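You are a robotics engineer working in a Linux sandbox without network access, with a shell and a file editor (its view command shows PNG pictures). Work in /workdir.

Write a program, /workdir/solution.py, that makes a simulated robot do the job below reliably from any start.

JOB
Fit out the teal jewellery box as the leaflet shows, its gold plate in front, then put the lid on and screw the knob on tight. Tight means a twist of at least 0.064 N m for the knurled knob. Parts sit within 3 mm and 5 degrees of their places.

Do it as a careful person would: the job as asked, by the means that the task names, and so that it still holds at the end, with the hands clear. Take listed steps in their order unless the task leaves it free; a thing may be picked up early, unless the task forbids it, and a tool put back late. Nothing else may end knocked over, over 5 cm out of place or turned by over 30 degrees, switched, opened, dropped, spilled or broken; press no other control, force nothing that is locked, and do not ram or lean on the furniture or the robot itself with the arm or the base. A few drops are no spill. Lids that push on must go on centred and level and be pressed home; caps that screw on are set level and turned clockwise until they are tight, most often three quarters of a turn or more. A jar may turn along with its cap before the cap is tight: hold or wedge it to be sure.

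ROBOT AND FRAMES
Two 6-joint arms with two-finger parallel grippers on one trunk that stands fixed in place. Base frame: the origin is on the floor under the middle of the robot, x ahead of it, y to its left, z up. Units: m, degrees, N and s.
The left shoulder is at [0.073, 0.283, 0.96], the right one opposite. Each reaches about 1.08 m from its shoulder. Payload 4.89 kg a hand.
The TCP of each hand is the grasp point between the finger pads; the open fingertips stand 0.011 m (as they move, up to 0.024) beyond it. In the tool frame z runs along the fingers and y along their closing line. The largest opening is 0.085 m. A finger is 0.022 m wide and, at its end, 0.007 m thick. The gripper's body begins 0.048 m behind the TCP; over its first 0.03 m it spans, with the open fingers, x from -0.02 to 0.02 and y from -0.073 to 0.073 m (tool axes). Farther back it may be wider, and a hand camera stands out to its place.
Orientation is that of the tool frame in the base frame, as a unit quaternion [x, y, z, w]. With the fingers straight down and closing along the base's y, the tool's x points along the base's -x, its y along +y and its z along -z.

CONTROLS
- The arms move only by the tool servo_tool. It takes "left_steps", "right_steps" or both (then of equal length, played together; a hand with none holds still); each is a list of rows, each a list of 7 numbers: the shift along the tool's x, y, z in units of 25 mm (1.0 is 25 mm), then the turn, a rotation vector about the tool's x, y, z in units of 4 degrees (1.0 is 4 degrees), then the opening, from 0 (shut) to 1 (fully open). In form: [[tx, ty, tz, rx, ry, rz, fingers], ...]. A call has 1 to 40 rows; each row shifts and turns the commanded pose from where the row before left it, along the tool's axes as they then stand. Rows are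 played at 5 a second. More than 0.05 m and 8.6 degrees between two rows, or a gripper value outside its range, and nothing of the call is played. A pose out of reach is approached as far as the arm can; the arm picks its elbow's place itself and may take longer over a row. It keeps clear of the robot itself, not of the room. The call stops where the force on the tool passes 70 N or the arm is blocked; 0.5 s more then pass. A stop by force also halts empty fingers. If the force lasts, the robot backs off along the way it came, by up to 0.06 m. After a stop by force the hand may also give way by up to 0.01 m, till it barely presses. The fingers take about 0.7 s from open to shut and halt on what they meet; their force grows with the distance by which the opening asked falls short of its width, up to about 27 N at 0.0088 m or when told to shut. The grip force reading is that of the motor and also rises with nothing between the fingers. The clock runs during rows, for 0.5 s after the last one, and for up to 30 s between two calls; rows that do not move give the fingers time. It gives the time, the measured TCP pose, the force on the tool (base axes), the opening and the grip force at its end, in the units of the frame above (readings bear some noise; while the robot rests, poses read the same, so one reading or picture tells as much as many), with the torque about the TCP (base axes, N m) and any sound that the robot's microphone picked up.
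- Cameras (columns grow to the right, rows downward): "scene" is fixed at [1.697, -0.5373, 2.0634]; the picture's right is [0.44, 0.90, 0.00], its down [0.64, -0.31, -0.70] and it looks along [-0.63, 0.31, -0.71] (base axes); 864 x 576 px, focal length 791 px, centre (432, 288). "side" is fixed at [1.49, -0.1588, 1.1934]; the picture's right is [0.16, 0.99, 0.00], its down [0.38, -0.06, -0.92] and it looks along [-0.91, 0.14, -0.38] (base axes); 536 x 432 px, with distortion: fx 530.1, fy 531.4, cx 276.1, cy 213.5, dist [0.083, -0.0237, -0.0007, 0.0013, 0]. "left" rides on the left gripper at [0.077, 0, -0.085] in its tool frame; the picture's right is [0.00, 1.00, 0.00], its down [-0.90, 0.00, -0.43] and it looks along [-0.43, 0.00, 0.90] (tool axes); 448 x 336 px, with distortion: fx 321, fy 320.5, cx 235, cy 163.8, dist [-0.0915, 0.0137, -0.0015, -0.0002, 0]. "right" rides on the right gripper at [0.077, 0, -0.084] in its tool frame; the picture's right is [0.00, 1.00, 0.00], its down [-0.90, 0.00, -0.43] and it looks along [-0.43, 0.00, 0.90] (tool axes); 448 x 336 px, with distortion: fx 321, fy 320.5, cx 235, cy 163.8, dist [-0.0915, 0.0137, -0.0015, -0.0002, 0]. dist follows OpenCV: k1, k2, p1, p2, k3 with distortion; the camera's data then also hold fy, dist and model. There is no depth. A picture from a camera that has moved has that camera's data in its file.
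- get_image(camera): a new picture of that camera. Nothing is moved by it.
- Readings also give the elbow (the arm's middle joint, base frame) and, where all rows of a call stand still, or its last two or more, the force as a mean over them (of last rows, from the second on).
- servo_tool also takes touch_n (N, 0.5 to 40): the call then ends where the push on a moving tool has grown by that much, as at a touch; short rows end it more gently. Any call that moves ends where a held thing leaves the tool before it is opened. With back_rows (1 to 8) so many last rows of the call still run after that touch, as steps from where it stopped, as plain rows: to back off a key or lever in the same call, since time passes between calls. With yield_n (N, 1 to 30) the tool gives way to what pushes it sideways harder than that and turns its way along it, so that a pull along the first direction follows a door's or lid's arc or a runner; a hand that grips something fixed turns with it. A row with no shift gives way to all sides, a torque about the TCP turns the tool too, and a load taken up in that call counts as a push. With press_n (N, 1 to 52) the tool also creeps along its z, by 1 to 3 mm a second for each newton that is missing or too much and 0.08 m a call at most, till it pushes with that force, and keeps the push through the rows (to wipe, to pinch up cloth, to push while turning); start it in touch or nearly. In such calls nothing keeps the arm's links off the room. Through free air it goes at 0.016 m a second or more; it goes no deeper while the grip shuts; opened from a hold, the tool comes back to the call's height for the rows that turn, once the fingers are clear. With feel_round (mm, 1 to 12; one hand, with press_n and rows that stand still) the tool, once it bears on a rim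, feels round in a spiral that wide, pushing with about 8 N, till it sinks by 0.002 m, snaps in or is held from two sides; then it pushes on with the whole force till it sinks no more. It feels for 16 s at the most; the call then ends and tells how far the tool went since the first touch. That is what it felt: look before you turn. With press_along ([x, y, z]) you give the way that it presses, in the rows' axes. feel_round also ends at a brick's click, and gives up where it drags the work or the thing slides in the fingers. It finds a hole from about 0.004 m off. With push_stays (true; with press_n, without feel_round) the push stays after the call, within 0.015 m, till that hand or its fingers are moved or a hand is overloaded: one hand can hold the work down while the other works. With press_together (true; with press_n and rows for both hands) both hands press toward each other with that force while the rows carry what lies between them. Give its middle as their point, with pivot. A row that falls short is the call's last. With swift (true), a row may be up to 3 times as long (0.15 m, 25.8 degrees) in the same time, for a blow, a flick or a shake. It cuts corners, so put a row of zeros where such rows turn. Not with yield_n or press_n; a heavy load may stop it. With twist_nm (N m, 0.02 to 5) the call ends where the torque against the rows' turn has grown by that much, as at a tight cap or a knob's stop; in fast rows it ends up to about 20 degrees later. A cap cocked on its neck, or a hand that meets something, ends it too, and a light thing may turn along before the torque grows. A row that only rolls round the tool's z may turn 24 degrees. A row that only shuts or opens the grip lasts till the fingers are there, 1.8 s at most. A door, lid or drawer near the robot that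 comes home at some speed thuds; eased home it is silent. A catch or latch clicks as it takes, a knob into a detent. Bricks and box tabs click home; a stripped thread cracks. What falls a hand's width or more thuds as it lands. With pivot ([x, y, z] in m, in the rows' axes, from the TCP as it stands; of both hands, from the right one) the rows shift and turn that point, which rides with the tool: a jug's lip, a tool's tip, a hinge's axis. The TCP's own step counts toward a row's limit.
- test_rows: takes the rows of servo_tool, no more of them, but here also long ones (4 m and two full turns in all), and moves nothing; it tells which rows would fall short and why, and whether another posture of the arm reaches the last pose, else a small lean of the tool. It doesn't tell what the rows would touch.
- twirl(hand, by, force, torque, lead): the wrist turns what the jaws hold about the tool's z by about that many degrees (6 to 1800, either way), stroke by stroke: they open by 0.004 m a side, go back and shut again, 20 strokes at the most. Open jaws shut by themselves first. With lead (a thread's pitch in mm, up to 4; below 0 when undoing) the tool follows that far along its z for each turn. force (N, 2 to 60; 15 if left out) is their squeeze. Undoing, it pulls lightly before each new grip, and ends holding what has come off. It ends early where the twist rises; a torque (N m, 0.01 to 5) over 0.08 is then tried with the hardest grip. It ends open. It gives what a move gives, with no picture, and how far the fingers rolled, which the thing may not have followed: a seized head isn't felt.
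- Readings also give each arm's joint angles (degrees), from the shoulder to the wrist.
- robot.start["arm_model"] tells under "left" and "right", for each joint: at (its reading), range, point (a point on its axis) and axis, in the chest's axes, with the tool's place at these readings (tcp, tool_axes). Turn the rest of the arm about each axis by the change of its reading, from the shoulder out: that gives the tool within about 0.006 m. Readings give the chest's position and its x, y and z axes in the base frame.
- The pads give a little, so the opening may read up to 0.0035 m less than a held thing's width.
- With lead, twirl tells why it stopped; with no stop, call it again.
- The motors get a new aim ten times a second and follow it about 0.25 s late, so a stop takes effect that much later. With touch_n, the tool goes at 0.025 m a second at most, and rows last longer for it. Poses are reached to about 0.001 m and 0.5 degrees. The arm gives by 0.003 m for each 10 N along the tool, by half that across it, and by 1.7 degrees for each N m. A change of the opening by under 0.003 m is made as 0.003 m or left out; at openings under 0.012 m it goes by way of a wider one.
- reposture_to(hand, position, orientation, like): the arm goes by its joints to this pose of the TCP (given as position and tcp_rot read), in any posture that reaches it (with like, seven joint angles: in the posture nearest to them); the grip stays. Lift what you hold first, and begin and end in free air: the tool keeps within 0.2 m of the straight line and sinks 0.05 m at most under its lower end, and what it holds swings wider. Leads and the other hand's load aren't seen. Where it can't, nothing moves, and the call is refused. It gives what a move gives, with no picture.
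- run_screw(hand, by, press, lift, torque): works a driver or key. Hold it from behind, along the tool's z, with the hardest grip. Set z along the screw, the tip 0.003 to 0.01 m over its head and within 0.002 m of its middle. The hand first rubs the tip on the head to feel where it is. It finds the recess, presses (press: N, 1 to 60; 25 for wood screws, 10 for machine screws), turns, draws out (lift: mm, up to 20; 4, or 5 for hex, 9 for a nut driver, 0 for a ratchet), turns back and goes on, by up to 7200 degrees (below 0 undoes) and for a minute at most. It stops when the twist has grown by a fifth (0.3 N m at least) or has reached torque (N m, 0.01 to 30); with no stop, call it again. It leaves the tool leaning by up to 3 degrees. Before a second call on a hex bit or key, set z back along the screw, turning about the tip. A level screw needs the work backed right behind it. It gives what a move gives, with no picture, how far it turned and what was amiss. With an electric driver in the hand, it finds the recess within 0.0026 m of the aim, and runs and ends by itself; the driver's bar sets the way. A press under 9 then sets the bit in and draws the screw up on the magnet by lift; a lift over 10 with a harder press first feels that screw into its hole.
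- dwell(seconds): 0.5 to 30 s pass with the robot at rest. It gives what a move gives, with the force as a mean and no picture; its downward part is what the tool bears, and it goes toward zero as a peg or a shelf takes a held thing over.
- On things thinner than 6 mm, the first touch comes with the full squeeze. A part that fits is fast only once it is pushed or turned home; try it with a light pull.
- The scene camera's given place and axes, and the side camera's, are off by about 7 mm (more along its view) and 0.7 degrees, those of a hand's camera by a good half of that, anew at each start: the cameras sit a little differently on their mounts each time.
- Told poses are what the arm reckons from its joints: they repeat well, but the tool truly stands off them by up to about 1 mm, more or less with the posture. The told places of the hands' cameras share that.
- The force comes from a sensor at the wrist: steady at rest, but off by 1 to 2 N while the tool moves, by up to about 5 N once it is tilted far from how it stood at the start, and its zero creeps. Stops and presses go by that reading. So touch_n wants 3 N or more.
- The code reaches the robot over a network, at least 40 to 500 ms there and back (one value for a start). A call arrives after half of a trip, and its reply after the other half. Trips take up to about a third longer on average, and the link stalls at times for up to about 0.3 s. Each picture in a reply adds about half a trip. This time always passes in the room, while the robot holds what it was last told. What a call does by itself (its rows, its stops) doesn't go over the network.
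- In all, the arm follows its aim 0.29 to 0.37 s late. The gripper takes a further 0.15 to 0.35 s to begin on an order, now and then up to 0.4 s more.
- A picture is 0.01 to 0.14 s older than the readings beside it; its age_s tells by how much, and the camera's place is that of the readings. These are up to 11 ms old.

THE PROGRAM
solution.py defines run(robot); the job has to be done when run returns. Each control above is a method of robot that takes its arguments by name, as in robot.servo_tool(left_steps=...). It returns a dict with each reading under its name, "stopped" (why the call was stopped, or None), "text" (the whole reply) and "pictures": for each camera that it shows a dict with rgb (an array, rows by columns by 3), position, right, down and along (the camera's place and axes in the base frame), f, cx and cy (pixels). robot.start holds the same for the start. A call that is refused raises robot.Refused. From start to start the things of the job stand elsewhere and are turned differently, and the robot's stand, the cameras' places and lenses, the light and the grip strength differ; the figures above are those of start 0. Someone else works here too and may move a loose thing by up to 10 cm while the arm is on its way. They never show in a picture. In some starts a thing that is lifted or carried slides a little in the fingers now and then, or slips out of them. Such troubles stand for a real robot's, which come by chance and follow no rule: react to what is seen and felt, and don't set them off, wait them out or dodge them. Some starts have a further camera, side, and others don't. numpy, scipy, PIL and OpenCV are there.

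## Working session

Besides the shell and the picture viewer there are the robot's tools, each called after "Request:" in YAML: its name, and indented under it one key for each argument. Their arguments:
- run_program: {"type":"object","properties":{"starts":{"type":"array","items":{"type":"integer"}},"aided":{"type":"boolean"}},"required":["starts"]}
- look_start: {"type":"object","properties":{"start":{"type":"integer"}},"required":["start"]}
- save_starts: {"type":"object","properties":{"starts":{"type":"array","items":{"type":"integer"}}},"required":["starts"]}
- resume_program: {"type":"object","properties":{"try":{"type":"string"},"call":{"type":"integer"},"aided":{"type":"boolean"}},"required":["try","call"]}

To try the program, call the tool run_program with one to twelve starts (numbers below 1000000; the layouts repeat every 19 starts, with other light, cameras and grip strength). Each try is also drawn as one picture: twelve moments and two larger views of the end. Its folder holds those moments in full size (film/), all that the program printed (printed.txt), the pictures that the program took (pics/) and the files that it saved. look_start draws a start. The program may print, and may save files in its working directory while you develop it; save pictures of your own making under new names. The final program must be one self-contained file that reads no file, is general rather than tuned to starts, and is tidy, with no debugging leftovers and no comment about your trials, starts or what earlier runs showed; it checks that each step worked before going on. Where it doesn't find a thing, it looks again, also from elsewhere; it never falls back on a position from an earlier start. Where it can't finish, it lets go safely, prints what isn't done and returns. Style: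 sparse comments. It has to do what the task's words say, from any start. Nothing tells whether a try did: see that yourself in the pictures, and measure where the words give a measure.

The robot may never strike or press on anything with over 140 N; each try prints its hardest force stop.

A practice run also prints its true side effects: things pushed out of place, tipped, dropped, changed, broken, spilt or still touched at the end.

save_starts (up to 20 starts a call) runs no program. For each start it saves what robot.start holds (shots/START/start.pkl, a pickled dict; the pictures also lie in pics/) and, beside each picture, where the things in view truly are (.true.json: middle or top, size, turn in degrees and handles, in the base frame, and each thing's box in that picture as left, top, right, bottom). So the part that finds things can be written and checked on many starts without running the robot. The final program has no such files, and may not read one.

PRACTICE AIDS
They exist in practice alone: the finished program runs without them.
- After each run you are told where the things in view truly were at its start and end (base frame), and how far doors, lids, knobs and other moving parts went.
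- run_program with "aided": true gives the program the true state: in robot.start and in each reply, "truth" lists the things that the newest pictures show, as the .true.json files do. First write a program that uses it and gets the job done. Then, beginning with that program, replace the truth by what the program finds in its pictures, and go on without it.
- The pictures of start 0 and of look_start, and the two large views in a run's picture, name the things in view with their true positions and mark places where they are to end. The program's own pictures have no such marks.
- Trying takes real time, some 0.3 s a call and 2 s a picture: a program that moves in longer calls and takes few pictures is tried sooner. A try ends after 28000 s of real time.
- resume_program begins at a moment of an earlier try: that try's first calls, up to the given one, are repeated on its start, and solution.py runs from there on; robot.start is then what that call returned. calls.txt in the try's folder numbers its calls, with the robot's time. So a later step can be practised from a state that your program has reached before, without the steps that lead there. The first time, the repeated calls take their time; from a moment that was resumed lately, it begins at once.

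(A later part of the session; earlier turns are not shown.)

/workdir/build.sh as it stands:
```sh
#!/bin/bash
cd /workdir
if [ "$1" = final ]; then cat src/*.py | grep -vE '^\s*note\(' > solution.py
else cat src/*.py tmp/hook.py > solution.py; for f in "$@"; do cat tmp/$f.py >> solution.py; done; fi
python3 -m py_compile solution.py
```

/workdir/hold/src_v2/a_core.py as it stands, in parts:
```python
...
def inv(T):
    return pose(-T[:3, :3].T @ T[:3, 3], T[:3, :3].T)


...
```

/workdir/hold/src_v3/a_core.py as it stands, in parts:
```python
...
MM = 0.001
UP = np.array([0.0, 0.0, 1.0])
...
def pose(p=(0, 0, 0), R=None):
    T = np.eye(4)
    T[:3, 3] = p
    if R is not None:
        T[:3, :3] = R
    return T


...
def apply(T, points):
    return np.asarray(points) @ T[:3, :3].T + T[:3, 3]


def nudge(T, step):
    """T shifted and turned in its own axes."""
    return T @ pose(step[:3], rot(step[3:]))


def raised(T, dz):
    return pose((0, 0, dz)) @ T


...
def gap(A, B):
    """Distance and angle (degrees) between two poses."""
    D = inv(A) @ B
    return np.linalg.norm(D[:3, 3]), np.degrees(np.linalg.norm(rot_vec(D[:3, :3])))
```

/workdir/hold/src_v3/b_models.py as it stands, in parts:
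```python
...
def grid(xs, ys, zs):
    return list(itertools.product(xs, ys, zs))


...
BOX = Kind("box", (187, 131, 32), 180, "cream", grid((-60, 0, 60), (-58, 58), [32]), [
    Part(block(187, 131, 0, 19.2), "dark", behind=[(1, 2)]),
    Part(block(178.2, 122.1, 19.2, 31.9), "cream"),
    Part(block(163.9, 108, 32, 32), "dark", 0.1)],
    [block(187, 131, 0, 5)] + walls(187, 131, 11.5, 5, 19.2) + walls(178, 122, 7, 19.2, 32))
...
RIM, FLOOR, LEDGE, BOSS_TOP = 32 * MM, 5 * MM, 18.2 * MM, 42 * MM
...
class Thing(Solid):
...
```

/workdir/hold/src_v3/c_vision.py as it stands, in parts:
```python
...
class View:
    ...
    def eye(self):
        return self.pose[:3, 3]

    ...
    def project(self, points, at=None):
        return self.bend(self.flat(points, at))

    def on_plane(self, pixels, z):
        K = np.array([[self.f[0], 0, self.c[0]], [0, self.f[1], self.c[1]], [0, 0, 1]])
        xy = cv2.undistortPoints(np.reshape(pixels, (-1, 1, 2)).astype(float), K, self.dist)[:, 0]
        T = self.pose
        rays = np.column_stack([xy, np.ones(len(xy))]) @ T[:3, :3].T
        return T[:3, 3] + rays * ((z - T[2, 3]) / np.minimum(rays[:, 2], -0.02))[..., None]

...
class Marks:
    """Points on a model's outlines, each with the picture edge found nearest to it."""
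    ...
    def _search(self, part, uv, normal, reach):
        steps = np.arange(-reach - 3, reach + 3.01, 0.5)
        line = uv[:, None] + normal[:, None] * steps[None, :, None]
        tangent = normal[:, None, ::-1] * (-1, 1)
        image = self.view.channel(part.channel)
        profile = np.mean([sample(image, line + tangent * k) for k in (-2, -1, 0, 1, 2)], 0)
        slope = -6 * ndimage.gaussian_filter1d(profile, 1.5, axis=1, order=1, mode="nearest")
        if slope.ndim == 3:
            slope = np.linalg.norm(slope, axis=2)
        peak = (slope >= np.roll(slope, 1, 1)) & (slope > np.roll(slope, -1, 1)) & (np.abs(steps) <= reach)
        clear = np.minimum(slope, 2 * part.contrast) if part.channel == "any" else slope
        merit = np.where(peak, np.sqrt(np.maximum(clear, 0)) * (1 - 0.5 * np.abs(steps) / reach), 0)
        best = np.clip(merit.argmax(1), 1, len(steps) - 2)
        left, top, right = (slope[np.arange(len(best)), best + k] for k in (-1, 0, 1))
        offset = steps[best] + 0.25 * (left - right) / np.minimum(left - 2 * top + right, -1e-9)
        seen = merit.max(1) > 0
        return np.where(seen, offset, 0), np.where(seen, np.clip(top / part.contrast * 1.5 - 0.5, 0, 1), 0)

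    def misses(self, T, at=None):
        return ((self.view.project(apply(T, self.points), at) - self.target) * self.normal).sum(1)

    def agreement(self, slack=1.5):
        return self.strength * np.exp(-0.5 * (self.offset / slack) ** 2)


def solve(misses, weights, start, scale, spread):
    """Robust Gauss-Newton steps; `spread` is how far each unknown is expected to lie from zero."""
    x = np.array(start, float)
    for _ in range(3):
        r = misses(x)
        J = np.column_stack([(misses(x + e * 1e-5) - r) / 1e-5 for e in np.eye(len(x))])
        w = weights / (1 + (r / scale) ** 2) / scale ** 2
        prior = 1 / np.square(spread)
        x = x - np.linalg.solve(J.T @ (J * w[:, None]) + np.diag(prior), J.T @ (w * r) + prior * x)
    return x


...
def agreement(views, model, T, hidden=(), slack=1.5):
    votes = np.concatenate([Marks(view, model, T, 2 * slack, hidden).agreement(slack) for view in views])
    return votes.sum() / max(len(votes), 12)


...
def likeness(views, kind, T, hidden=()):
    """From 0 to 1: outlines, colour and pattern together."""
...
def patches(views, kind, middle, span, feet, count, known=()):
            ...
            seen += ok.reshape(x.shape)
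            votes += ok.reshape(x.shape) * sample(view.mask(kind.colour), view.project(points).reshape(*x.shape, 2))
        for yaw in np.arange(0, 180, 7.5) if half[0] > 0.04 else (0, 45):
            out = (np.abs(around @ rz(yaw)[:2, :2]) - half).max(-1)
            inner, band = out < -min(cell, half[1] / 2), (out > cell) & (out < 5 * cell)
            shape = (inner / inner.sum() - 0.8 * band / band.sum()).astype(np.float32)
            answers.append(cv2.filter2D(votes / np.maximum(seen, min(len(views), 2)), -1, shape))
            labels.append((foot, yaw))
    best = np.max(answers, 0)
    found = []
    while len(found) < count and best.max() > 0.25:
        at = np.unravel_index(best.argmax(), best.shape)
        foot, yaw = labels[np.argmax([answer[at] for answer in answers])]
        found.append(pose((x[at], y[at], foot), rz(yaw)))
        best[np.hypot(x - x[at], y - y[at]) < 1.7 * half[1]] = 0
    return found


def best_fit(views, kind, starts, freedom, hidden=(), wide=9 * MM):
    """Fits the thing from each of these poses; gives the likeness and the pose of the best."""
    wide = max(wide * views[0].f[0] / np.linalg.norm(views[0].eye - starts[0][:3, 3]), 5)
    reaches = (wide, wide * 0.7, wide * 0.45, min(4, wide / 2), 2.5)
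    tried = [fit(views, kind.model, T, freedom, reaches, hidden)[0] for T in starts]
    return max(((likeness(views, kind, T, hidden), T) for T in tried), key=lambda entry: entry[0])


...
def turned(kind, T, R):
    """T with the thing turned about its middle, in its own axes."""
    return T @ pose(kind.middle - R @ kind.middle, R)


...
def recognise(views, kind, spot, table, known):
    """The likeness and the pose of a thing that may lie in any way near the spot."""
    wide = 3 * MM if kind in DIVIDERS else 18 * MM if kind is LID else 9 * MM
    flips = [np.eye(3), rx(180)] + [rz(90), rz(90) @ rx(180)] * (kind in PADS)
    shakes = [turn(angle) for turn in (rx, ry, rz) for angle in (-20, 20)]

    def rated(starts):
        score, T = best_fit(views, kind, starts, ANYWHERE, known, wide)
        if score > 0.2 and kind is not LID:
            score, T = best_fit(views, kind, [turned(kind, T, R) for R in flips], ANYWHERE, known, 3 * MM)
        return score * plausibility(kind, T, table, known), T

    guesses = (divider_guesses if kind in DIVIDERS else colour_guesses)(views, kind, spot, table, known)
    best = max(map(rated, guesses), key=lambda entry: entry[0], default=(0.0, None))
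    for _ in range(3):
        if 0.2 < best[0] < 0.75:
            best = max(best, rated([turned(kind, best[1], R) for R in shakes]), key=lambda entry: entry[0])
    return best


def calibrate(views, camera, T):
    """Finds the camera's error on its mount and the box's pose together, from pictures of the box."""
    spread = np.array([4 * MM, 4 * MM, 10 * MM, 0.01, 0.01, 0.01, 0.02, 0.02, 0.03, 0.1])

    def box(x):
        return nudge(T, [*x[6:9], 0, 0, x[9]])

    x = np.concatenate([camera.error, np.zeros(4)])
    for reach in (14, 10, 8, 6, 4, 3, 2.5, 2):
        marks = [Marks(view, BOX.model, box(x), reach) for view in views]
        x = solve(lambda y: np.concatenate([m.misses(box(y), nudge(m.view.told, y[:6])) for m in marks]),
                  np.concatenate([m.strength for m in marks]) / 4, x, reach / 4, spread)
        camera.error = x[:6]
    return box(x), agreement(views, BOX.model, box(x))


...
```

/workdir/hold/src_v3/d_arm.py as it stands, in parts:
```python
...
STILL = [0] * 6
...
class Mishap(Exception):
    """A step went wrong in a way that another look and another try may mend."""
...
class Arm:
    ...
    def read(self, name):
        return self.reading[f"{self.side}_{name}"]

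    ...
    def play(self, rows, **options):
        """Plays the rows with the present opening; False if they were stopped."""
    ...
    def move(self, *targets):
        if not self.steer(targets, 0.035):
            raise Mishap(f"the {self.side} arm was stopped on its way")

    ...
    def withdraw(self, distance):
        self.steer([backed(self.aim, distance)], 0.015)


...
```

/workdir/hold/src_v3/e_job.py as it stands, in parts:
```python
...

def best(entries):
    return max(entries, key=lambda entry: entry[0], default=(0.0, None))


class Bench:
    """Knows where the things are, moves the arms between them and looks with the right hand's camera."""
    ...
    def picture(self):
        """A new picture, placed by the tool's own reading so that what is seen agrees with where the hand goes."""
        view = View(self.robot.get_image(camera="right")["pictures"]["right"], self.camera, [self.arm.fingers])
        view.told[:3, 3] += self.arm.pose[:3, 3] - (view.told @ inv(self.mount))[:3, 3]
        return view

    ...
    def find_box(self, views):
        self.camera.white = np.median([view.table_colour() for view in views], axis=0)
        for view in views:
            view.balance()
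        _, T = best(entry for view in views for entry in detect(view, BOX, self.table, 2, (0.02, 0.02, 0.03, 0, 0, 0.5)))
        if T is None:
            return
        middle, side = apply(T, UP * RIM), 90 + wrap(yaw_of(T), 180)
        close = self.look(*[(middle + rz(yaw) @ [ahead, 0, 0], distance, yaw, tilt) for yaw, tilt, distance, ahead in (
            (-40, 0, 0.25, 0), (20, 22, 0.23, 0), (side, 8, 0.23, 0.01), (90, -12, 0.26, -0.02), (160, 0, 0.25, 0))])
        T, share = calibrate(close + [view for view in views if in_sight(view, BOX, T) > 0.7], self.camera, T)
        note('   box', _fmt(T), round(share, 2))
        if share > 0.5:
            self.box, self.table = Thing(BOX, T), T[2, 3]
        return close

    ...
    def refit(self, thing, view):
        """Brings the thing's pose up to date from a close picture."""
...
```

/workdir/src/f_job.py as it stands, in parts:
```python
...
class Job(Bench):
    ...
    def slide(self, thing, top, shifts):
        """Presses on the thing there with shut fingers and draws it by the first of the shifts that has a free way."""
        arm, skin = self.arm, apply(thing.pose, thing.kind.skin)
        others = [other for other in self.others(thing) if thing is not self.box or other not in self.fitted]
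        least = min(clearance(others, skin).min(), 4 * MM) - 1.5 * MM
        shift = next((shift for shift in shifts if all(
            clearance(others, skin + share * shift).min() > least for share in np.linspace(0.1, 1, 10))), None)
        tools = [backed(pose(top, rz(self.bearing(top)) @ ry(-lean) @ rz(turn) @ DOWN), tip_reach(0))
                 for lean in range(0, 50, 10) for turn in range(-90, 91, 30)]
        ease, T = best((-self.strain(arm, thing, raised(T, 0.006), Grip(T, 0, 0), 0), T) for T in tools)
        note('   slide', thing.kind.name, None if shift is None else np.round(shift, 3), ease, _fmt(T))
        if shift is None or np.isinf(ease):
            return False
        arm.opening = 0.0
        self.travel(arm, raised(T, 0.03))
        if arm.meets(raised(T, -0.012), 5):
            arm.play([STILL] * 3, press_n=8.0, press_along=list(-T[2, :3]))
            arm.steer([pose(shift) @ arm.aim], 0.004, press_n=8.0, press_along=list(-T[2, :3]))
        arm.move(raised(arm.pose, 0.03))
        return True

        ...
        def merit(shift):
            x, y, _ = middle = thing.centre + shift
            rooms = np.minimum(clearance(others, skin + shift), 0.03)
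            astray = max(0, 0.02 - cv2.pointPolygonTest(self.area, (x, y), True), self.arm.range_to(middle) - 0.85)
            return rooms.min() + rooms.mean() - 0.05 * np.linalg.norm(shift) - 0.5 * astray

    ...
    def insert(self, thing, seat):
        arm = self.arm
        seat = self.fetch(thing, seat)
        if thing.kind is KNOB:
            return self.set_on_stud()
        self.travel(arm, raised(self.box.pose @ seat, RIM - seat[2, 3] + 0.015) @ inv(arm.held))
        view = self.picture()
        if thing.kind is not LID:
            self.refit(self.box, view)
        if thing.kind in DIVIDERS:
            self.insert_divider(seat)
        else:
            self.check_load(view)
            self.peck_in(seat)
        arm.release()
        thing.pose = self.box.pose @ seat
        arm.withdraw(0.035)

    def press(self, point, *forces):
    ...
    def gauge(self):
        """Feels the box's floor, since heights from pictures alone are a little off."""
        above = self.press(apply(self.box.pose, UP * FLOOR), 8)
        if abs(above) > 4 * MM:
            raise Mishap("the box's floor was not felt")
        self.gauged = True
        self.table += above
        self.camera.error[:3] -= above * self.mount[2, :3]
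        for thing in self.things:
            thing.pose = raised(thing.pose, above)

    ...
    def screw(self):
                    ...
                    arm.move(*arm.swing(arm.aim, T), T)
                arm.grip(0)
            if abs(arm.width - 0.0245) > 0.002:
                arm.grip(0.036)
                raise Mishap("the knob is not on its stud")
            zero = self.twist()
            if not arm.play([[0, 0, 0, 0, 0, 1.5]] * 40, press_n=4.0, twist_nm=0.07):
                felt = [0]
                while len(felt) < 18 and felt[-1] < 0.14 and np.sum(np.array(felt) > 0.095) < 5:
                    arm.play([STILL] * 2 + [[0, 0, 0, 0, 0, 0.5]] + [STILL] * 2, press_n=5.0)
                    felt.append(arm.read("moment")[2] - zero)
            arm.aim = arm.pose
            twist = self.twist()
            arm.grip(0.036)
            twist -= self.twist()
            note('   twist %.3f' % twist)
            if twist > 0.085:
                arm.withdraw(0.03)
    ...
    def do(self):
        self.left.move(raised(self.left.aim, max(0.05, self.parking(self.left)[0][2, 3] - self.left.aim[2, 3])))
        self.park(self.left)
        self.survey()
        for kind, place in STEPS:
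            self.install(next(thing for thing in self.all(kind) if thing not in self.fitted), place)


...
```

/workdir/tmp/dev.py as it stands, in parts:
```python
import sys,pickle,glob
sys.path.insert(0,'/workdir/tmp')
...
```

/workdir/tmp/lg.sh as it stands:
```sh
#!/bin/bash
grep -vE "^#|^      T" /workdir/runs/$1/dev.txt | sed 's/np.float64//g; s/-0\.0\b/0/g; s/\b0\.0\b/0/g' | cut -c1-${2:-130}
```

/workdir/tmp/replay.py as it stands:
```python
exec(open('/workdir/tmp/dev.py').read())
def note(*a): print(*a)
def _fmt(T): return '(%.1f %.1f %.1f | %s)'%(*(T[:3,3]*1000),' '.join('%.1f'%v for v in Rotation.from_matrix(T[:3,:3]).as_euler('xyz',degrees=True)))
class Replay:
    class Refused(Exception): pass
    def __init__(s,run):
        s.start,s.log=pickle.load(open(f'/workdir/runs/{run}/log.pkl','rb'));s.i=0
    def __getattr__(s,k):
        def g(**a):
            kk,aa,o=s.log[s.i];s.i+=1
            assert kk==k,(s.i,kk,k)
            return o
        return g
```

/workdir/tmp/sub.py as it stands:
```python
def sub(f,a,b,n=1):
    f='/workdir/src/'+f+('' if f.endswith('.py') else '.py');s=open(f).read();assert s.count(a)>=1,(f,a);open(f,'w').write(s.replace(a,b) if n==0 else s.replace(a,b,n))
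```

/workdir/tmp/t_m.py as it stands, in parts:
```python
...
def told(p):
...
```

```bash
cd /workdir && bash tmp/lg.sh 030_start81 | head -22; echo; grep -vE "pic" runs/030_start70/dev.txt | sed -n '/===== long divider 0/,/===== short/p' | grep -vE "^#.*(n=[0-9]+  \[)" | cut -c1-200 | head -60; grep -h "^   box" runs/0{23,28,29,30}_*/dev.txt | awk '{print $4,$NF}' | tr '\n' ';'
```

```text
   box (593.6 56.6 733.1 | 0 0 78.2) 0.53
    lid [0.76, 0.09]
    divider rack [0.99]
    ring pad [0.78, 0.73]
    watch pillow [0.94, 0.02, 0, 0.24, 0, 0.43]
    earring pad [0.89]
    knob [0.84, 0.24, 0.36, 0.24]
   plate 0.2
   plate -1.0
===== long divider 0 (400.5 234.2 741.7 | 0 0 8.7)
   press 6.3
MISHAP the box's floor was not felt
===== long divider 1 (400.5 234.2 741.7 | 0 0 8.7)
   follow box (-1.4 -0.9 0 | 0 0 0) 0.57
   follow divider rack (-0.4 2.1 0 | 0 0 -0.1) 0.51
   locate long divider [0.4   0.234 0.753] 0.67 (403.4 233.1 729.7 | 8.7 -0.1 -171.4)
   press 6.5
MISHAP the box's floor was not felt
===== long divider 2 (403.4 233.1 729.7 | 8.7 -0.1 -171.4)
   follow box (0.4 0 0 | 0 0 0) 0.57
   follow divider rack (-0.5 2.1 0 | 0 0 -0.2) 0.52
   locate long divider [0.403 0.235 0.753] 0.46 (399.5 249.0 729.0 | 47.2 -0.1 8.6)

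===== long divider 0 (457.9 219.8 745.3 | 0.0 0.0 -2.1)
      T teal jewellery box 1 [0.728, 0.112, 0.756] -1.0 tilt 0 in right [52.  4. 41.]
#26 t=61.3 r servo n=16 {'touch_n': 8.0} [0.6796, 0.1318, 0.7679] F [0.7, -0.5, 0.9] M [0.11, 0.08, 0.02] w 0.0 31.0 stopped in row 14 (right hand): the force on the tool changed by as much as was ask
   press 1.2
   plan right 224 4 14 (0, '(12.0 -0.0 35.7 | 180.0 0.0 -0.0)', 0, '(679.9 132.0 743.7 | 0.0 0.0 -179.0)')
   refit long divider (0.6 0.1 0.0 | 0.0 0.0 0.0) 0.97 1.0
#32 t=73.7 r servo n=13 {'touch_n': 6.0} [0.4703, 0.2193, 0.782] F [0.2, -0.1, 1.1] M [0.0, 0.04, 0.01] w 0.0159 0.0 
      T long divider 1 [0.457, 0.22, 0.821] -2.0 tilt 0 in right [-13.  -0.  21.]
      T long divider 1 [0.68, 0.133, 0.799] -179.0 tilt 0 in right [-12.   1.  21.]
   refit box (-6.1 -12.0 0.0 | 0.0 0.0 -1.4) 0.13 0.25
MISHAP the box is not where it was
===== long divider 1 (680.1 131.7 784.9 | -0.1 0.0 -179.0)
   plan right 32 2 51 (0.0, '(11.9 -0.0 35.5 | 180.0 0.0 -0.0)', 0, '(540.0 100.0 738.7 | 0.0 0.0 -90.0)')
      T long divider 1 [0.54, 0.102, 0.773] -90.0 tilt 0 in right [-13.  -0.  21.]
#38 t=93.4 r servo n=11 {'touch_n': 5.0} [0.54, 0.0883, 0.7739] F [0.3, 0.6, 3.1] M [-0.26, 0.08, 0.01] w 0.0041 38.9 
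      T long divider 1 [0.539, 0.101, 0.753] -90.0 tilt 0 in right [-13.   1.  21.]
   follow box (48.3 -21.7 0.0 | 0.0 0.0 -2.0) 0.98
   follow divider rack (0.0 0.2 0.0 | 0.0 0.0 0.0) 0.88
   locate long divider [0.54  0.1   0.759] 0.93 (539.7 100.5 739.7 | 0.2 -0.1 -89.8)
   slide box [-0.02 -0.02  0.  ] 1.9782439836528138 (728.5 111.2 767.9 | 180.0 0.0 -81.5)
#59 t=156.1 r servo n=18 {'touch_n': 5.0} [0.7288, 0.1112, 0.7679] F [-0.1, -0.7, 1.4] M [0.09, 0.03, 0.01] w 0.0 34.9 stopped in row 15 (right hand): the force on the tool changed by as much as was a
#60 t=157.7 r servo n=3 {'press_n': 8.0, 'press_along': [np.float64(-0.0), np.float64(-0.0), np.float64(1.0)]} [0.7288, 0.1112, 0.7678] F [-1.7, -1.9, 7.8] M [0.05, 0.11, 0.02] w 0.0 33.0 
#61 t=160.8 r servo n=11 {'press_n': 8.0, 'press_along': [np.float64(-0.0), np.float64(-0.0), np.float64(1.0)]} [0.7109, 0.0931, 0.7683] F [2.4, 2.2, 7.9] M [0.06, 0.14, 0.01] w 0.0 32.9 
      T teal jewellery box 1 [0.711, 0.094, 0.756] -3.0 tilt 0 in right [-1. -0. 12.]
MISHAP the right arm was stopped on its way
===== long divider 2 (539.6 100.5 738.7 | 0.0 -0.0 -89.8)
   follow box (-17.0 -18.3 0.0 | 0.0 0.0 -1.8) 0.98
   follow divider rack (0.1 -0.1 0.0 | 0.0 0.0 0.0) 0.88
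   locate long divider [0.54  0.101 0.759] 0.92 (539.7 100.4 739.5 | 0.2 -0.1 -89.8)
   plan right 224 4 2 (0, '(12.0 -0.0 35.7 | 180.0 0.0 -0.0)', 0, '(711.3 93.2 743.7 | 0.0 0.0 -2.9)')
   refit long divider (-0.5 -0.2 0.0 | 0.0 0.0 0.0) 0.98 0.94
#83 t=223.3 r servo n=13 {'touch_n': 6.0} [0.5398, 0.0886, 0.7741] F [1.0, 0.1, 0.8] M [-0.02, 0.16, 0.03] w 0.0165 0.0 
      T long divider 1 [0.539, 0.101, 0.821] -90.0 tilt 1 in right [-12.   0.  22.]
      T long divider 1 [0.711, 0.093, 0.799] -3.0 tilt 1 in right [-12.  -0.  22.]
   refit box (-0.3 -0.2 0.0 | 0.0 0.0 0.0) 0.96 1.0
      T long divider 1 [0.709, 0.036, 0.8] -3.0 tilt 0 in right [-12.  -1.  21.]
#89 t=236.3 r servo n=11 {'touch_n': 7.0} [0.7208, 0.0346, 0.8062] F [-0.4, -0.3, 0.8] M [0.01, -0.02, 0.01] w 0.0041 38.9 stopped in row 9 (right hand): the force on the tool changed by as much as wa
      T long divider 1 [0.709, 0.037, 0.785] -3.0 tilt 0 in right [-12.  -2.  21.]
   slid 0.1
      T long divider 1 [0.708, 0.037, 0.8] -3.0 tilt 0 in right [-12.  -1.  21.]
      T long divider 1 [0.711, 0.095, 0.8] -3.0 tilt 0 in right [-12.  -1.  21.]
   refit box (0.1 0.3 0.0 | 0.0 0.0 0.0) 0.98 1.0
   end (1.1 -0.1 0.0 | -0.0 0.0 -0.0) 0.89
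      T long divider 1 [0.711, 0.094, 0.796] -3.0 tilt 3 in right [-12.  -1.  21.]
      T long divider 1 [0.71, 0.095, 0.792] -3.0 tilt 3 in right [-13.  -1.  22.]
#95 t=244.2 r servo n=6 {'touch_n': 4.0} [0.7236, 0.0926, 0.8082] F [0.4, 0.1, 0.7] M [0.0, 0.05, 0.03] w 0.0041 39.2 stopped in row 6 (right hand): the force on the tool changed by as much as was ask
      T long divider 1 [0.71, 0.094, 0.787] -3.0 tilt 3 in right [-13.  -1.  22.]
      (-1.5 -0.0 29.6 | 0.0 2.8 0.1) [0.4, 0.1, 0.7] [0.0, 0.05, 0.03]
      T long divider 1 [0.71, 0.094, 0.8] -3.0 tilt 3 in right [-13.  -1.  21.]
      T long divider 1 [0.708, 0.037, 0.8] -3.0 tilt 0 in right [-13.  -1.  21.]
#98 t=249.8 r servo n=11 {'touch_n': 7.0} [0.7205, 0.0358, 0.8064] F [0.2, 0.2, 0.9] M [-0.03, 0.02, 0.0] w 0.0041 38.5 stopped in row 9 (right hand): the force on the tool changed by as much as was a
      T long divider 1 [0.708, 0.037, 0.785] -3.0 tilt 0 in right [-13.  -1.  21.]
   slid 0.2
      T long divider 1 [0.708, 0.036, 0.8] -3.0 tilt 1 in right [-13.  -1.  21.]
      T long divider 1 [0.712, 0.094, 0.8] -3.0 tilt 0 in right [-12.  -1.  21.]
   refit box (0.1 -0.8 0.0 | 0.0 0.0 0.0) 0.98 1.0
   end (0.7 -0.2 -0.0 | -0.0 0.0 -0.0) 0.87
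      T long divider 1 [0.71, 0.093, 0.796] -3.0 tilt 3 in right [-13.  -1.  21.]
      T long divider 1 [0.711, 0.094, 0.793] -3.0 tilt 3 in right [-12.  -1.  21.]
#104 t=258.1 r servo n=6 {'touch_n': 4.0} [0.724, 0.0918, 0.8061] F [0.1, -0.3, 0.8] M [0.02, 0.02, 0.0] w 0.0041 39.0 
738.8 0.95;739.1 0.96;740.2 0.93;737.0 0.96;738.0 0.95;739.0 0.95;739.0 0.94;739.1 0.93;738.2 0.96;740.3 0.92;739.5 0.95;738.5 0.95;739.8 0.95;738.9 0.94;738.6 0.96;738.4 0.94;739.5 0.95;739.7 0.92;739.0 0.94;738.5 0.94;739.1 0.93;738.7 0.91;739.8 0.94;738.9 0.92;739.5 0.95;739.4 0.95;738.8 0.96;739.4 0.93;738.9 0.94;739.9 0.93;737.5 0.95;739.0 0.96;738.8 0.94;739.6 0.93;740.0 0.96;738.7 0.92;738.9 0.95;738.9 0.96;738.8 0.93;739.7 0.86;733.1 0.53;
```

```bash
cd /workdir && grep -E "^#6[0-3] " runs/030_start70/dev.txt | cut -c1-330; cat > tmp/t_c.py <<'E'
import sys
exec(open('/workdir/tmp/replay.py').read())
class Stop(Exception): pass
r=Replay(sys.argv[1])
def calibrate2(views,camera,T):
    global V,CAM,T0
    V,CAM,T0=views,camera,T;raise Stop
cal=calibrate;calibrate=calibrate2
try: Job(r).do()
except Stop: pass
print(len(V),_fmt(T0),[t for t in r.start['truth'] if 'jewel' in t['name']])
for sh in [(0,0,0)]+[tuple(s*e) for e in np.eye(3) for s in (-8,8)]:
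    CAM.error=np.zeros(6)
    T,share=cal(V,CAM,pose(np.array(sh)*MM)@T0)
    print(sh,_fmt(T),round(share,2),np.round(CAM.error*1000,1))
E
time python3 tmp/t_c.py 030_start81
```

```text
#60 t=157.7 r servo n=3 {'press_n': 8.0, 'press_along': [np.float64(-0.0), np.float64(-0.0), np.float64(1.0)]} [0.7288, 0.1112, 0.7678] F [-1.7, -1.9, 7.8] M [0.05, 0.11, 0.02] w 0.0 33.0 
#61 t=160.8 r servo n=11 {'press_n': 8.0, 'press_along': [np.float64(-0.0), np.float64(-0.0), np.float64(1.0)]} [0.7109, 0.0931, 0.7683] F [2.4, 2.2, 7.9] M [0.06, 0.14, 0.01] w 0.0 32.9 
#62 t=162.1 r servo n=2  [0.7099, 0.0922, 0.7933] F [0.9, 0.1, 0.4] M [-0.01, 0.15, 0.02] w 0.0 34.4 
#63 t=164.2 r servo n=6  [0.7098, 0.0921, 0.8337] F [0.6, -0.3, 0.3] M [0.03, 0.1, -0.02] w 0.0 34.9 
8 (593.9 56.0 742.6 | 0.0 0.0 78.2) [{'name': 'teal jewellery box', 'centre': [0.602, 0.058, 0.756], 'size': [0.187, 0.131, 0.032], 'yaw': 78.0, 'tilt': 0, 'foot_top_z': [0.74, 0.772]}]
(0, 0, 0) (593.6 56.6 733.1 | 0.0 0.0 78.2) 0.53 [-1.5 -7.   7.3 -9.7  4.   1.2]
(np.float64(-8.0), np.float64(-0.0), np.float64(-0.0)) (593.6 56.6 733.1 | 0.0 0.0 78.2) 0.53 [-1.5 -7.   7.3 -9.7  4.   1.2]
(np.float64(8.0), np.float64(0.0), np.float64(0.0)) (601.7 57.3 739.4 | 0.0 0.0 78.2) 0.96 [-2.2  6.6  4.7 -0.4  3.2 -0.3]
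(np.float64(-0.0), np.float64(-8.0), np.float64(-0.0)) (601.7 57.3 739.4 | 0.0 0.0 78.2) 0.96 [-2.2  6.6  4.7 -0.4  3.2 -0.3]
(np.float64(0.0), np.float64(8.0), np.float64(0.0)) (596.4 60.0 744.5 | 0.0 0.0 78.1) 0.51 [-9.6  5.1 -3.1  4.5 23.3  9.6]
(np.float64(-0.0), np.float64(-0.0), np.float64(-8.0)) (601.7 57.3 739.4 | 0.0 0.0 78.2) 0.96 [-2.2  6.6  4.7 -0.4  3.2 -0.3]
(np.float64(0.0), np.float64(0.0), np.float64(8.0)) (593.6 56.6 733.1 | 0.0 0.0 78.2) 0.53 [-1.5 -7.   7.3 -9.7  4.   1.2]
real	0m4.098s
user	0m4.907s
sys	0m0.138s
```

```bash
cd /workdir && python3 - <<'E'
exec(open('tmp/sub.py').read())
sub('c_vision','''    x = np.concatenate([camera.error, np.zeros(4)])
    for reach in (14, 10, 8, 6, 4, 3, 2.5, 2):
        marks = [Marks(view, BOX.model, box(x), reach) for view in views]
        x = solve(lambda y: np.concatenate([m.misses(box(y), nudge(m.view.told, y[:6])) for m in marks]),
                  np.concatenate([m.strength for m in marks]) / 4, x, reach / 4, spread)
        camera.error = x[:6]
    return box(x), agreement(views, BOX.model, box(x))
''','''    def attempt(shift):
        camera.error = np.append(shift, np.zeros(3))
        x = np.concatenate([camera.error, views[-1].told[:3, :3] @ shift * (1, 1, 0), [0]])
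        for reach in (14, 10, 8, 6, 4, 3, 2.5, 2):
            marks = [Marks(view, BOX.model, box(x), reach) for view in views]
            x = solve(lambda y: np.concatenate([m.misses(box(y), nudge(m.view.told, y[:6])) for m in marks]),
                      np.concatenate([m.strength for m in marks]) / 4, x, reach / 4, spread)
            camera.error = x[:6]
        return agreement(views, BOX.model, box(x)), x

    tried = []
    for shift in sorted(np.array(grid((0, -7, 7, -14, 14), (0, -7, 7, -14, 14), [0])) * MM, key=np.linalg.norm):
        tried.append(attempt(shift))
        if tried[-1][0] > 0.85:
            break
    share, x = best(tried)
    camera.error = x[:6]
    return box(x), share
''')
sub('e_job','''def best(entries):
    return max(entries, key=lambda entry: entry[0], default=(0.0, None))


''','')
sub('c_vision','''def solve(misses''','''def best(entries):
    return max(entries, key=lambda entry: entry[0], default=(0.0, None))


def solve(misses''')
sub('c_vision','''    best = np.max(answers, 0)
    found = []
    while len(found) < count and best.max() > 0.25:
        at = np.unravel_index(best.argmax(), best.shape)''','''    score = np.max(answers, 0)
    found = []
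    while len(found) < count and score.max() > 0.25:
        at = np.unravel_index(score.argmax(), score.shape)''')
sub('c_vision','''        best[np.hypot(x - x[at], y - y[at]) < 1.7 * half[1]] = 0''','''        score[np.hypot(x - x[at], y - y[at]) < 1.7 * half[1]] = 0''')
sub('c_vision','''        best = np.clip(merit.argmax(1), 1, len(steps) - 2)
        left, top, right = (slope[np.arange(len(best)), best + k] for k in (-1, 0, 1))
        offset = steps[best] +''','''        at = np.clip(merit.argmax(1), 1, len(steps) - 2)
        left, top, right = (slope[np.arange(len(at)), at + k] for k in (-1, 0, 1))
        offset = steps[at] +''')
sub('c_vision','''    return max(((likeness(views, kind, T, hidden), T) for T in tried), key=lambda entry: entry[0])''','''    return best((likeness(views, kind, T, hidden), T) for T in tried)''')
sub('c_vision','''    best = max(map(rated, guesses), key=lambda entry: entry[0], default=(0.0, None))
    for _ in range(3):
        if 0.2 < best[0] < 0.75:
            best = max(best, rated([turned(kind, best[1], R) for R in shakes]), key=lambda entry: entry[0])
    return best
''','''    found = best(map(rated, guesses))
    for _ in range(3):
        if 0.2 < found[0] < 0.75:
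            found = best([found, rated([turned(kind, found[1], R) for R in shakes])])
    return found
''')
sub('e_job','''        if share > 0.5:
            self.box, self.table = Thing(BOX, T), T[2, 3]
''','''        if share > 0.68:
            self.box, self.table = Thing(BOX, T), T[2, 3]
        else:
            self.camera.error = np.zeros(6)
''')
sub('f_job','''        arm.move(raised(arm.pose, 0.03))
        return True''','''        arm.withdraw(0.035)
        return True''')
sub('f_job','''                while len(felt) < 18 and felt[-1] < 0.14 and np.sum(np.array(felt) > 0.095) < 5:
                    arm.play([STILL] * 2 + [[0, 0, 0, 0, 0, 0.5]] + [STILL] * 2, press_n=5.0)''','''                while len(felt) < 30 and felt[-1] < 0.14 and np.sum(np.array(felt) > 0.095) < 8:
                    arm.play([STILL] * 2 + [[0, 0, 0, 0, 0, 0.27]] + [STILL] * 2, press_n=5.0)''')
E
./build.sh; cat > tmp/t_c.py <<'E'
import sys,glob,time
exec(open('/workdir/tmp/replay.py').read())
def note(*a): pass
class Stop(Exception): pass
cal=calibrate
def calibrate2(views,camera,T):
    global V,CAM,T0
    V,CAM,T0=views,camera,T;raise Stop
calibrate=calibrate2
rng=np.random.default_rng(int(sys.argv[2]))
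n=0
sol=solve
def solve(*a):
    global n;n+=1;return sol(*a)
for d in sorted(glob.glob(f'/workdir/runs/{sys.argv[1]}_start*')):
    r=Replay(d.split('/')[-1])
    try: Job(r).do()
    except Stop: pass
    n=0;T,share=cal(V,CAM,T0);e0=CAM.error.copy();out=['%.2f/%d'%(share,n//8)]
    true=[v.pose for v in V]
    for k in range(4):
        e=np.append(rng.normal(0,0.0055,3),rng.normal(0,0.008,3))
        v=V[rng.integers(5,len(V))] if len(V)>5 else V[0]
        for w,P in zip(V,true): w.told=P@inv(nudge(np.eye(4),e))
        CAM.error=e;uv=v.project(apply(T,[UP*RIM]));CAM.error=np.zeros(6)
        z=rng.normal(0,0.008)
        T1=pose(v.on_plane(uv,T[2,3]+RIM+z)[0]-apply(T,UP*RIM))@T
        n=0;U,sh=cal(V,CAM,T1);out.append('%.2f/%d/%.1f'%(sh,n//8,gap(U,T)[0]*1000))
    print(d[-8:],np.round(e0*1000).astype(int),*out,flush=True)
E
(python3 tmp/t_c.py 029 1 > tmp/o1.txt 2>&1 &  python3 tmp/t_c.py 030 2 > tmp/o2.txt 2>&1; wait); cat tmp/o1.txt tmp/o2.txt
```

```text
_start57 [ 2  0 -2 -8 -2  1] 0.92/1 0.92/1/0.0 0.92/1/0.0 0.92/1/0.0 0.92/1/0.0
_start58 [ 0  1  5  2 -4 -5] 0.94/1 0.94/8/0.0 0.94/1/0.0 0.94/1/0.0 0.94/1/0.0
_start59 [-1 -1 -5 -1  0  2] 0.94/1 0.94/1/0.0 0.94/1/0.0 0.94/1/0.0 0.94/1/0.0
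_start60 [-4  3  4 -5  3  0] 0.93/1 0.93/1/0.0 0.93/1/0.0 0.93/1/0.0 0.93/1/0.0
_start61 [ 1 -2  6 -6  4  3] 0.91/1 0.91/8/0.1 0.91/1/0.0 0.91/1/0.0 0.91/1/0.0
_start62 [-5 -2  4 -1 -1  1] 0.94/1 0.94/1/0.0 0.94/1/0.0 0.94/3/0.0 0.94/1/0.0
_start63 [ 6  2 -2  1  2 -5] 0.92/1 0.92/1/0.0 0.92/1/0.0 0.92/1/0.0 0.92/1/0.0
_start64 [-1 -5  3  6  3  4] 0.95/1 0.95/1/0.0 0.95/1/0.0 0.95/1/0.0 0.95/1/0.0
_start65 [-1 -2  5  1 -2 -3] 0.95/1 0.95/1/0.0 0.95/1/0.0 0.95/1/0.0 0.95/1/0.0
_start66 [ 2 -1  1  0  2 -1] 0.96/1 0.96/1/0.0 0.96/1/0.0 0.96/1/0.0 0.96/1/0.0
_start67 [ -1   0   7  -2 -11  -1] 0.93/1 0.93/1/0.0 0.93/1/0.0 0.93/1/0.0 0.93/1/0.0
_start68 [ 4 -5  2  0 -1  2] 0.94/1 0.94/1/0.0 0.94/1/0.1 0.94/1/0.0 0.94/1/0.0
_start69 [ 4 -1  3  0 -3 -2] 0.93/1 0.93/1/0.0 0.93/1/0.0 0.93/1/0.0 0.93/1/0.0
_start70 [ 1 -1  3 -4  7 -1] 0.95/1 0.95/1/0.0 0.95/2/0.0 0.95/1/0.0 0.95/1/0.0
_start72 [-3  2  1 -3  1 -5] 0.96/1 0.96/1/0.0 0.96/1/0.0 0.96/1/0.0 0.96/1/0.0
_start73 [-1 -1  3 -6  1 -6] 0.94/1 0.94/1/0.0 0.94/1/0.0 0.94/1/0.0 0.94/1/0.1
_start74 [ 0 -3 -3  9  0  2] 0.93/1 0.93/1/0.0 0.93/1/0.0 0.93/1/0.0 0.93/1/0.0
_start75 [-1 -2 -1  1 -5 -1] 0.96/1 0.96/1/0.0 0.96/1/0.0 0.96/1/0.0 0.96/1/0.0
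_start76 [ 5  0 -1 -8  4 -6] 0.92/1 0.92/1/0.0 0.92/1/0.0 0.92/1/0.0 0.92/1/0.0
_start77 [ 4  2 -3  2  2  6] 0.95/1 0.95/1/0.0 0.95/1/0.0 0.95/4/0.0 0.95/1/0.0
_start78 [-2 -2 -5 -3  7 -4] 0.96/1 0.96/1/0.0 0.96/1/0.0 0.96/1/0.0 0.96/1/0.0
_start79 [ 4  4 -2  5 -2  0] 0.93/1 0.93/1/0.1 0.93/1/0.0 0.93/1/0.0 0.93/1/0.0
_start80 [ 2  2 -3 -8 -5 -2] 0.86/1 0.86/1/0.0 0.86/8/0.0 0.86/1/0.0 0.86/1/0.0
_start81 [-2  7  5  0  3  0] 0.96/3 0.96/8/0.0 0.96/1/0.0 0.96/23/0.0 0.96/1/0.0
```

```bash
cd /workdir && python3 - <<'E'
exec(open('tmp/sub.py').read())
sub('f_job','''        if abs(above) > 4 * MM:
            raise Mishap("the box's floor was not felt")
''','''        self.arm.withdraw(0.03)
        self.refit(self.box, self.picture())
        if not -5 * MM < above < 8 * MM:
            raise Mishap("the box's floor was not felt")
''')
E
grep -n "twist 0.320" -B8 runs/030_start70/dev.txt | cut -c1-140; tail -16 runs/030_start70/calls.txt | cut -c1-120
cat > tmp/x_strip.py <<'E'
def _dev(robot):
    out=[]
    for i in range(40):
        o=robot.servo_tool(right_steps=[[0]*7]*2+[[0,0,0,0,0,0.4,0]]+[[0]*7]*2,press_n=15.0)
        out.append('%.2f/%.0f'%(o['right_moment'][2],[t['yaw'] for t in o['truth'] if t['name']=='knurled knob'][0]))
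        for l in o['text'].split('\n'):
            if not l.startswith(('left','right','chest','time_s')): out.append(l[:60])
    print(' '.join(out))
E
./build.sh x_strip
```

```text
628-#386 t=933.2 r servo n=5 {'press_n': 5.0} [0.7132, 0.0914, 0.8271] F [-0.9, -0.6, 4.8] M [-0.02, 0.03, 0.12] w 0.0243 43.0 
629-      T knurled knob 1 [0.713, 0.093, 0.809] 119.0 tilt 0 in right [-1.  1. 18.]
630-#387 t=935.1 r servo n=5 {'press_n': 5.0} [0.7133, 0.0914, 0.8271] F [-1.5, -0.9, 4.4] M [-0.03, -0.08, 0.36] w 0.0243 43.2 
631-#388 t=936.3 r servo n=1  [0.7133, 0.0914, 0.8271] F [-1.4, -1.1, 4.6] M [0.01, -0.07, 0.37] w 0.0243 42.6 
632-#389 t=937.4 r servo n=1  [0.7133, 0.0914, 0.8271] F [-1.6, -1.0, 4.4] M [0.0, -0.1, 0.29] w 0.0243 42.7 
633-#390 t=939.5 r servo n=2  [0.7132, 0.0914, 0.8271] F [-1.0, 0.1, 0.5] M [-0.02, -0.14, 0.01] w 0.0365 0.1 
634-#391 t=940.7 r servo n=1  [0.7132, 0.0914, 0.8271] F [-1.0, -0.3, 0.6] M [0.03, -0.14, 0.01] w 0.0365 0.0 
635-#392 t=941.8 r servo n=1  [0.7132, 0.0914, 0.8271] F [-0.9, -0.1, 0.5] M [0.0, -0.13, 0.01] w 0.0365 0.1 
636:   twist 0.320
384 929.4 s servo_tool
385 931.3 s servo_tool
386 933.2 s servo_tool
387 935.1 s servo_tool
388 936.3 s servo_tool
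389 937.4 s servo_tool
390 939.5 s servo_tool
391 940.7 s servo_tool
392 941.8 s servo_tool
393 943.4 s servo_tool
394 945.1 s servo_tool
395 948.9 s servo_tool
396 950.2 s servo_tool
397 952.4 s servo_tool
398 957.1 s servo_tool
399 962.7 s servo_tool
```

Request:
resume_program:
  try: "030_start70"
  call: 389
  aided: true

```text
start 70: the program ran to its end; ended at 1015 s after 40 calls; force stops 0; side effects: jb knob is still touched; picture: runs/031_start70/film.png
truly, at the start (base frame, m): teal jewellery box middle [0.679, 0.133, 0.756], turned 1.0 degrees; long divider middle [0.457, 0.221, 0.761], turned -2.0 degrees; short divider middle [0.455, 0.147, 0.761], turned -2.0 degrees; short divider middle [0.456, 0.184, 0.761], turned -2.0 degrees; ring pad middle [0.378, -0.016, 0.758], turned 131.0 degrees; ring pad middle [0.859, 0.01, 0.758], turned 0.0 degrees; watch pillow middle [0.733, 0.257, 0.758], turned 13.0 degrees; earring pad middle [0.48, 0.077, 0.758], turned 22.0 degrees; teal box lid middle [0.944, 0.176, 0.763], turned -97.0 degrees; knurled knob middle [0.779, -0.004, 0.749], turned 173.0 degrees; leaflet middle [0.702, 0.44, 0.873], turned 5.0 degrees; divider rack middle [0.456, 0.184, 0.749], turned -2.0 degrees
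truly, at the end (base frame, m): teal jewellery box middle [0.713, 0.093, 0.756], turned -3.0 degrees; long divider middle [0.713, 0.093, 0.758], turned -3.0 degrees; short divider middle [0.685, 0.095, 0.758], turned -93.0 degrees; short divider middle [0.74, 0.092, 0.758], turned -92.0 degrees; ring pad middle [0.658, 0.123, 0.763], turned 177.0 degrees; ring pad middle [0.655, 0.068, 0.763], turned -3.0 degrees; watch pillow middle [0.711, 0.065, 0.763], turned -5.0 degrees; earring pad middle [0.77, 0.119, 0.763], turned -3.0 degrees; teal box lid middle [0.713, 0.093, 0.781], turned -3.0 degrees; knurled knob middle [0.713, 0.093, 0.809], turned 117.0 degrees; divider rack middle [0.456, 0.183, 0.749], turned -2.0 degrees; leaflet middle [0.702, 0.44, 0.873], turned 5.0 degrees
truly, parts that move: red gift tray left inner wall turns from 90 (shut) to 0 (open) degrees: 0 at the start, 0 to 0 on the way, 0 at the end; red gift tray left wall top turns from 90 (shut) to 0 (open) degrees: 0 at the start, 0 to 0 on the way, 0 at the end; red gift tray left back ear turns from 90 (shut) to 0 (open) degrees: 0 at the start, 0 to 0 on the way, 0 at the end; red gift tray left outer wall turns from 90 (shut) to 0 (open) degrees: 0 at the start, 0 to 0 on the way, 0 at the end
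0.45/118 0.50/118 0.41/118 0.27/118 0.37/118 0.27/118 0.20/118 0.10/118 0.22/118 0.22/118 0.16/118 0.15/118 0.07/118 0.07/118 0.10/118 0.15/118 0.27/118 0.30/117 0.36/117 0.43/117 0.45/117 0.40/117 0.37/117 0.35/117 0.34/117 0.28/117 0.27/117 0.24/117 0.21/117 0.19/117 0.11/117 0.11/117 0.00/118 0.08/117 0.15/117 0.24/117 0.35/117 0.44/117 0.49/117 0.43/117
```

```bash
cd /workdir && ./build.sh && rm -rf hold/src_v3 && cp -r src hold/src_v3
```

```text
(no output)
```

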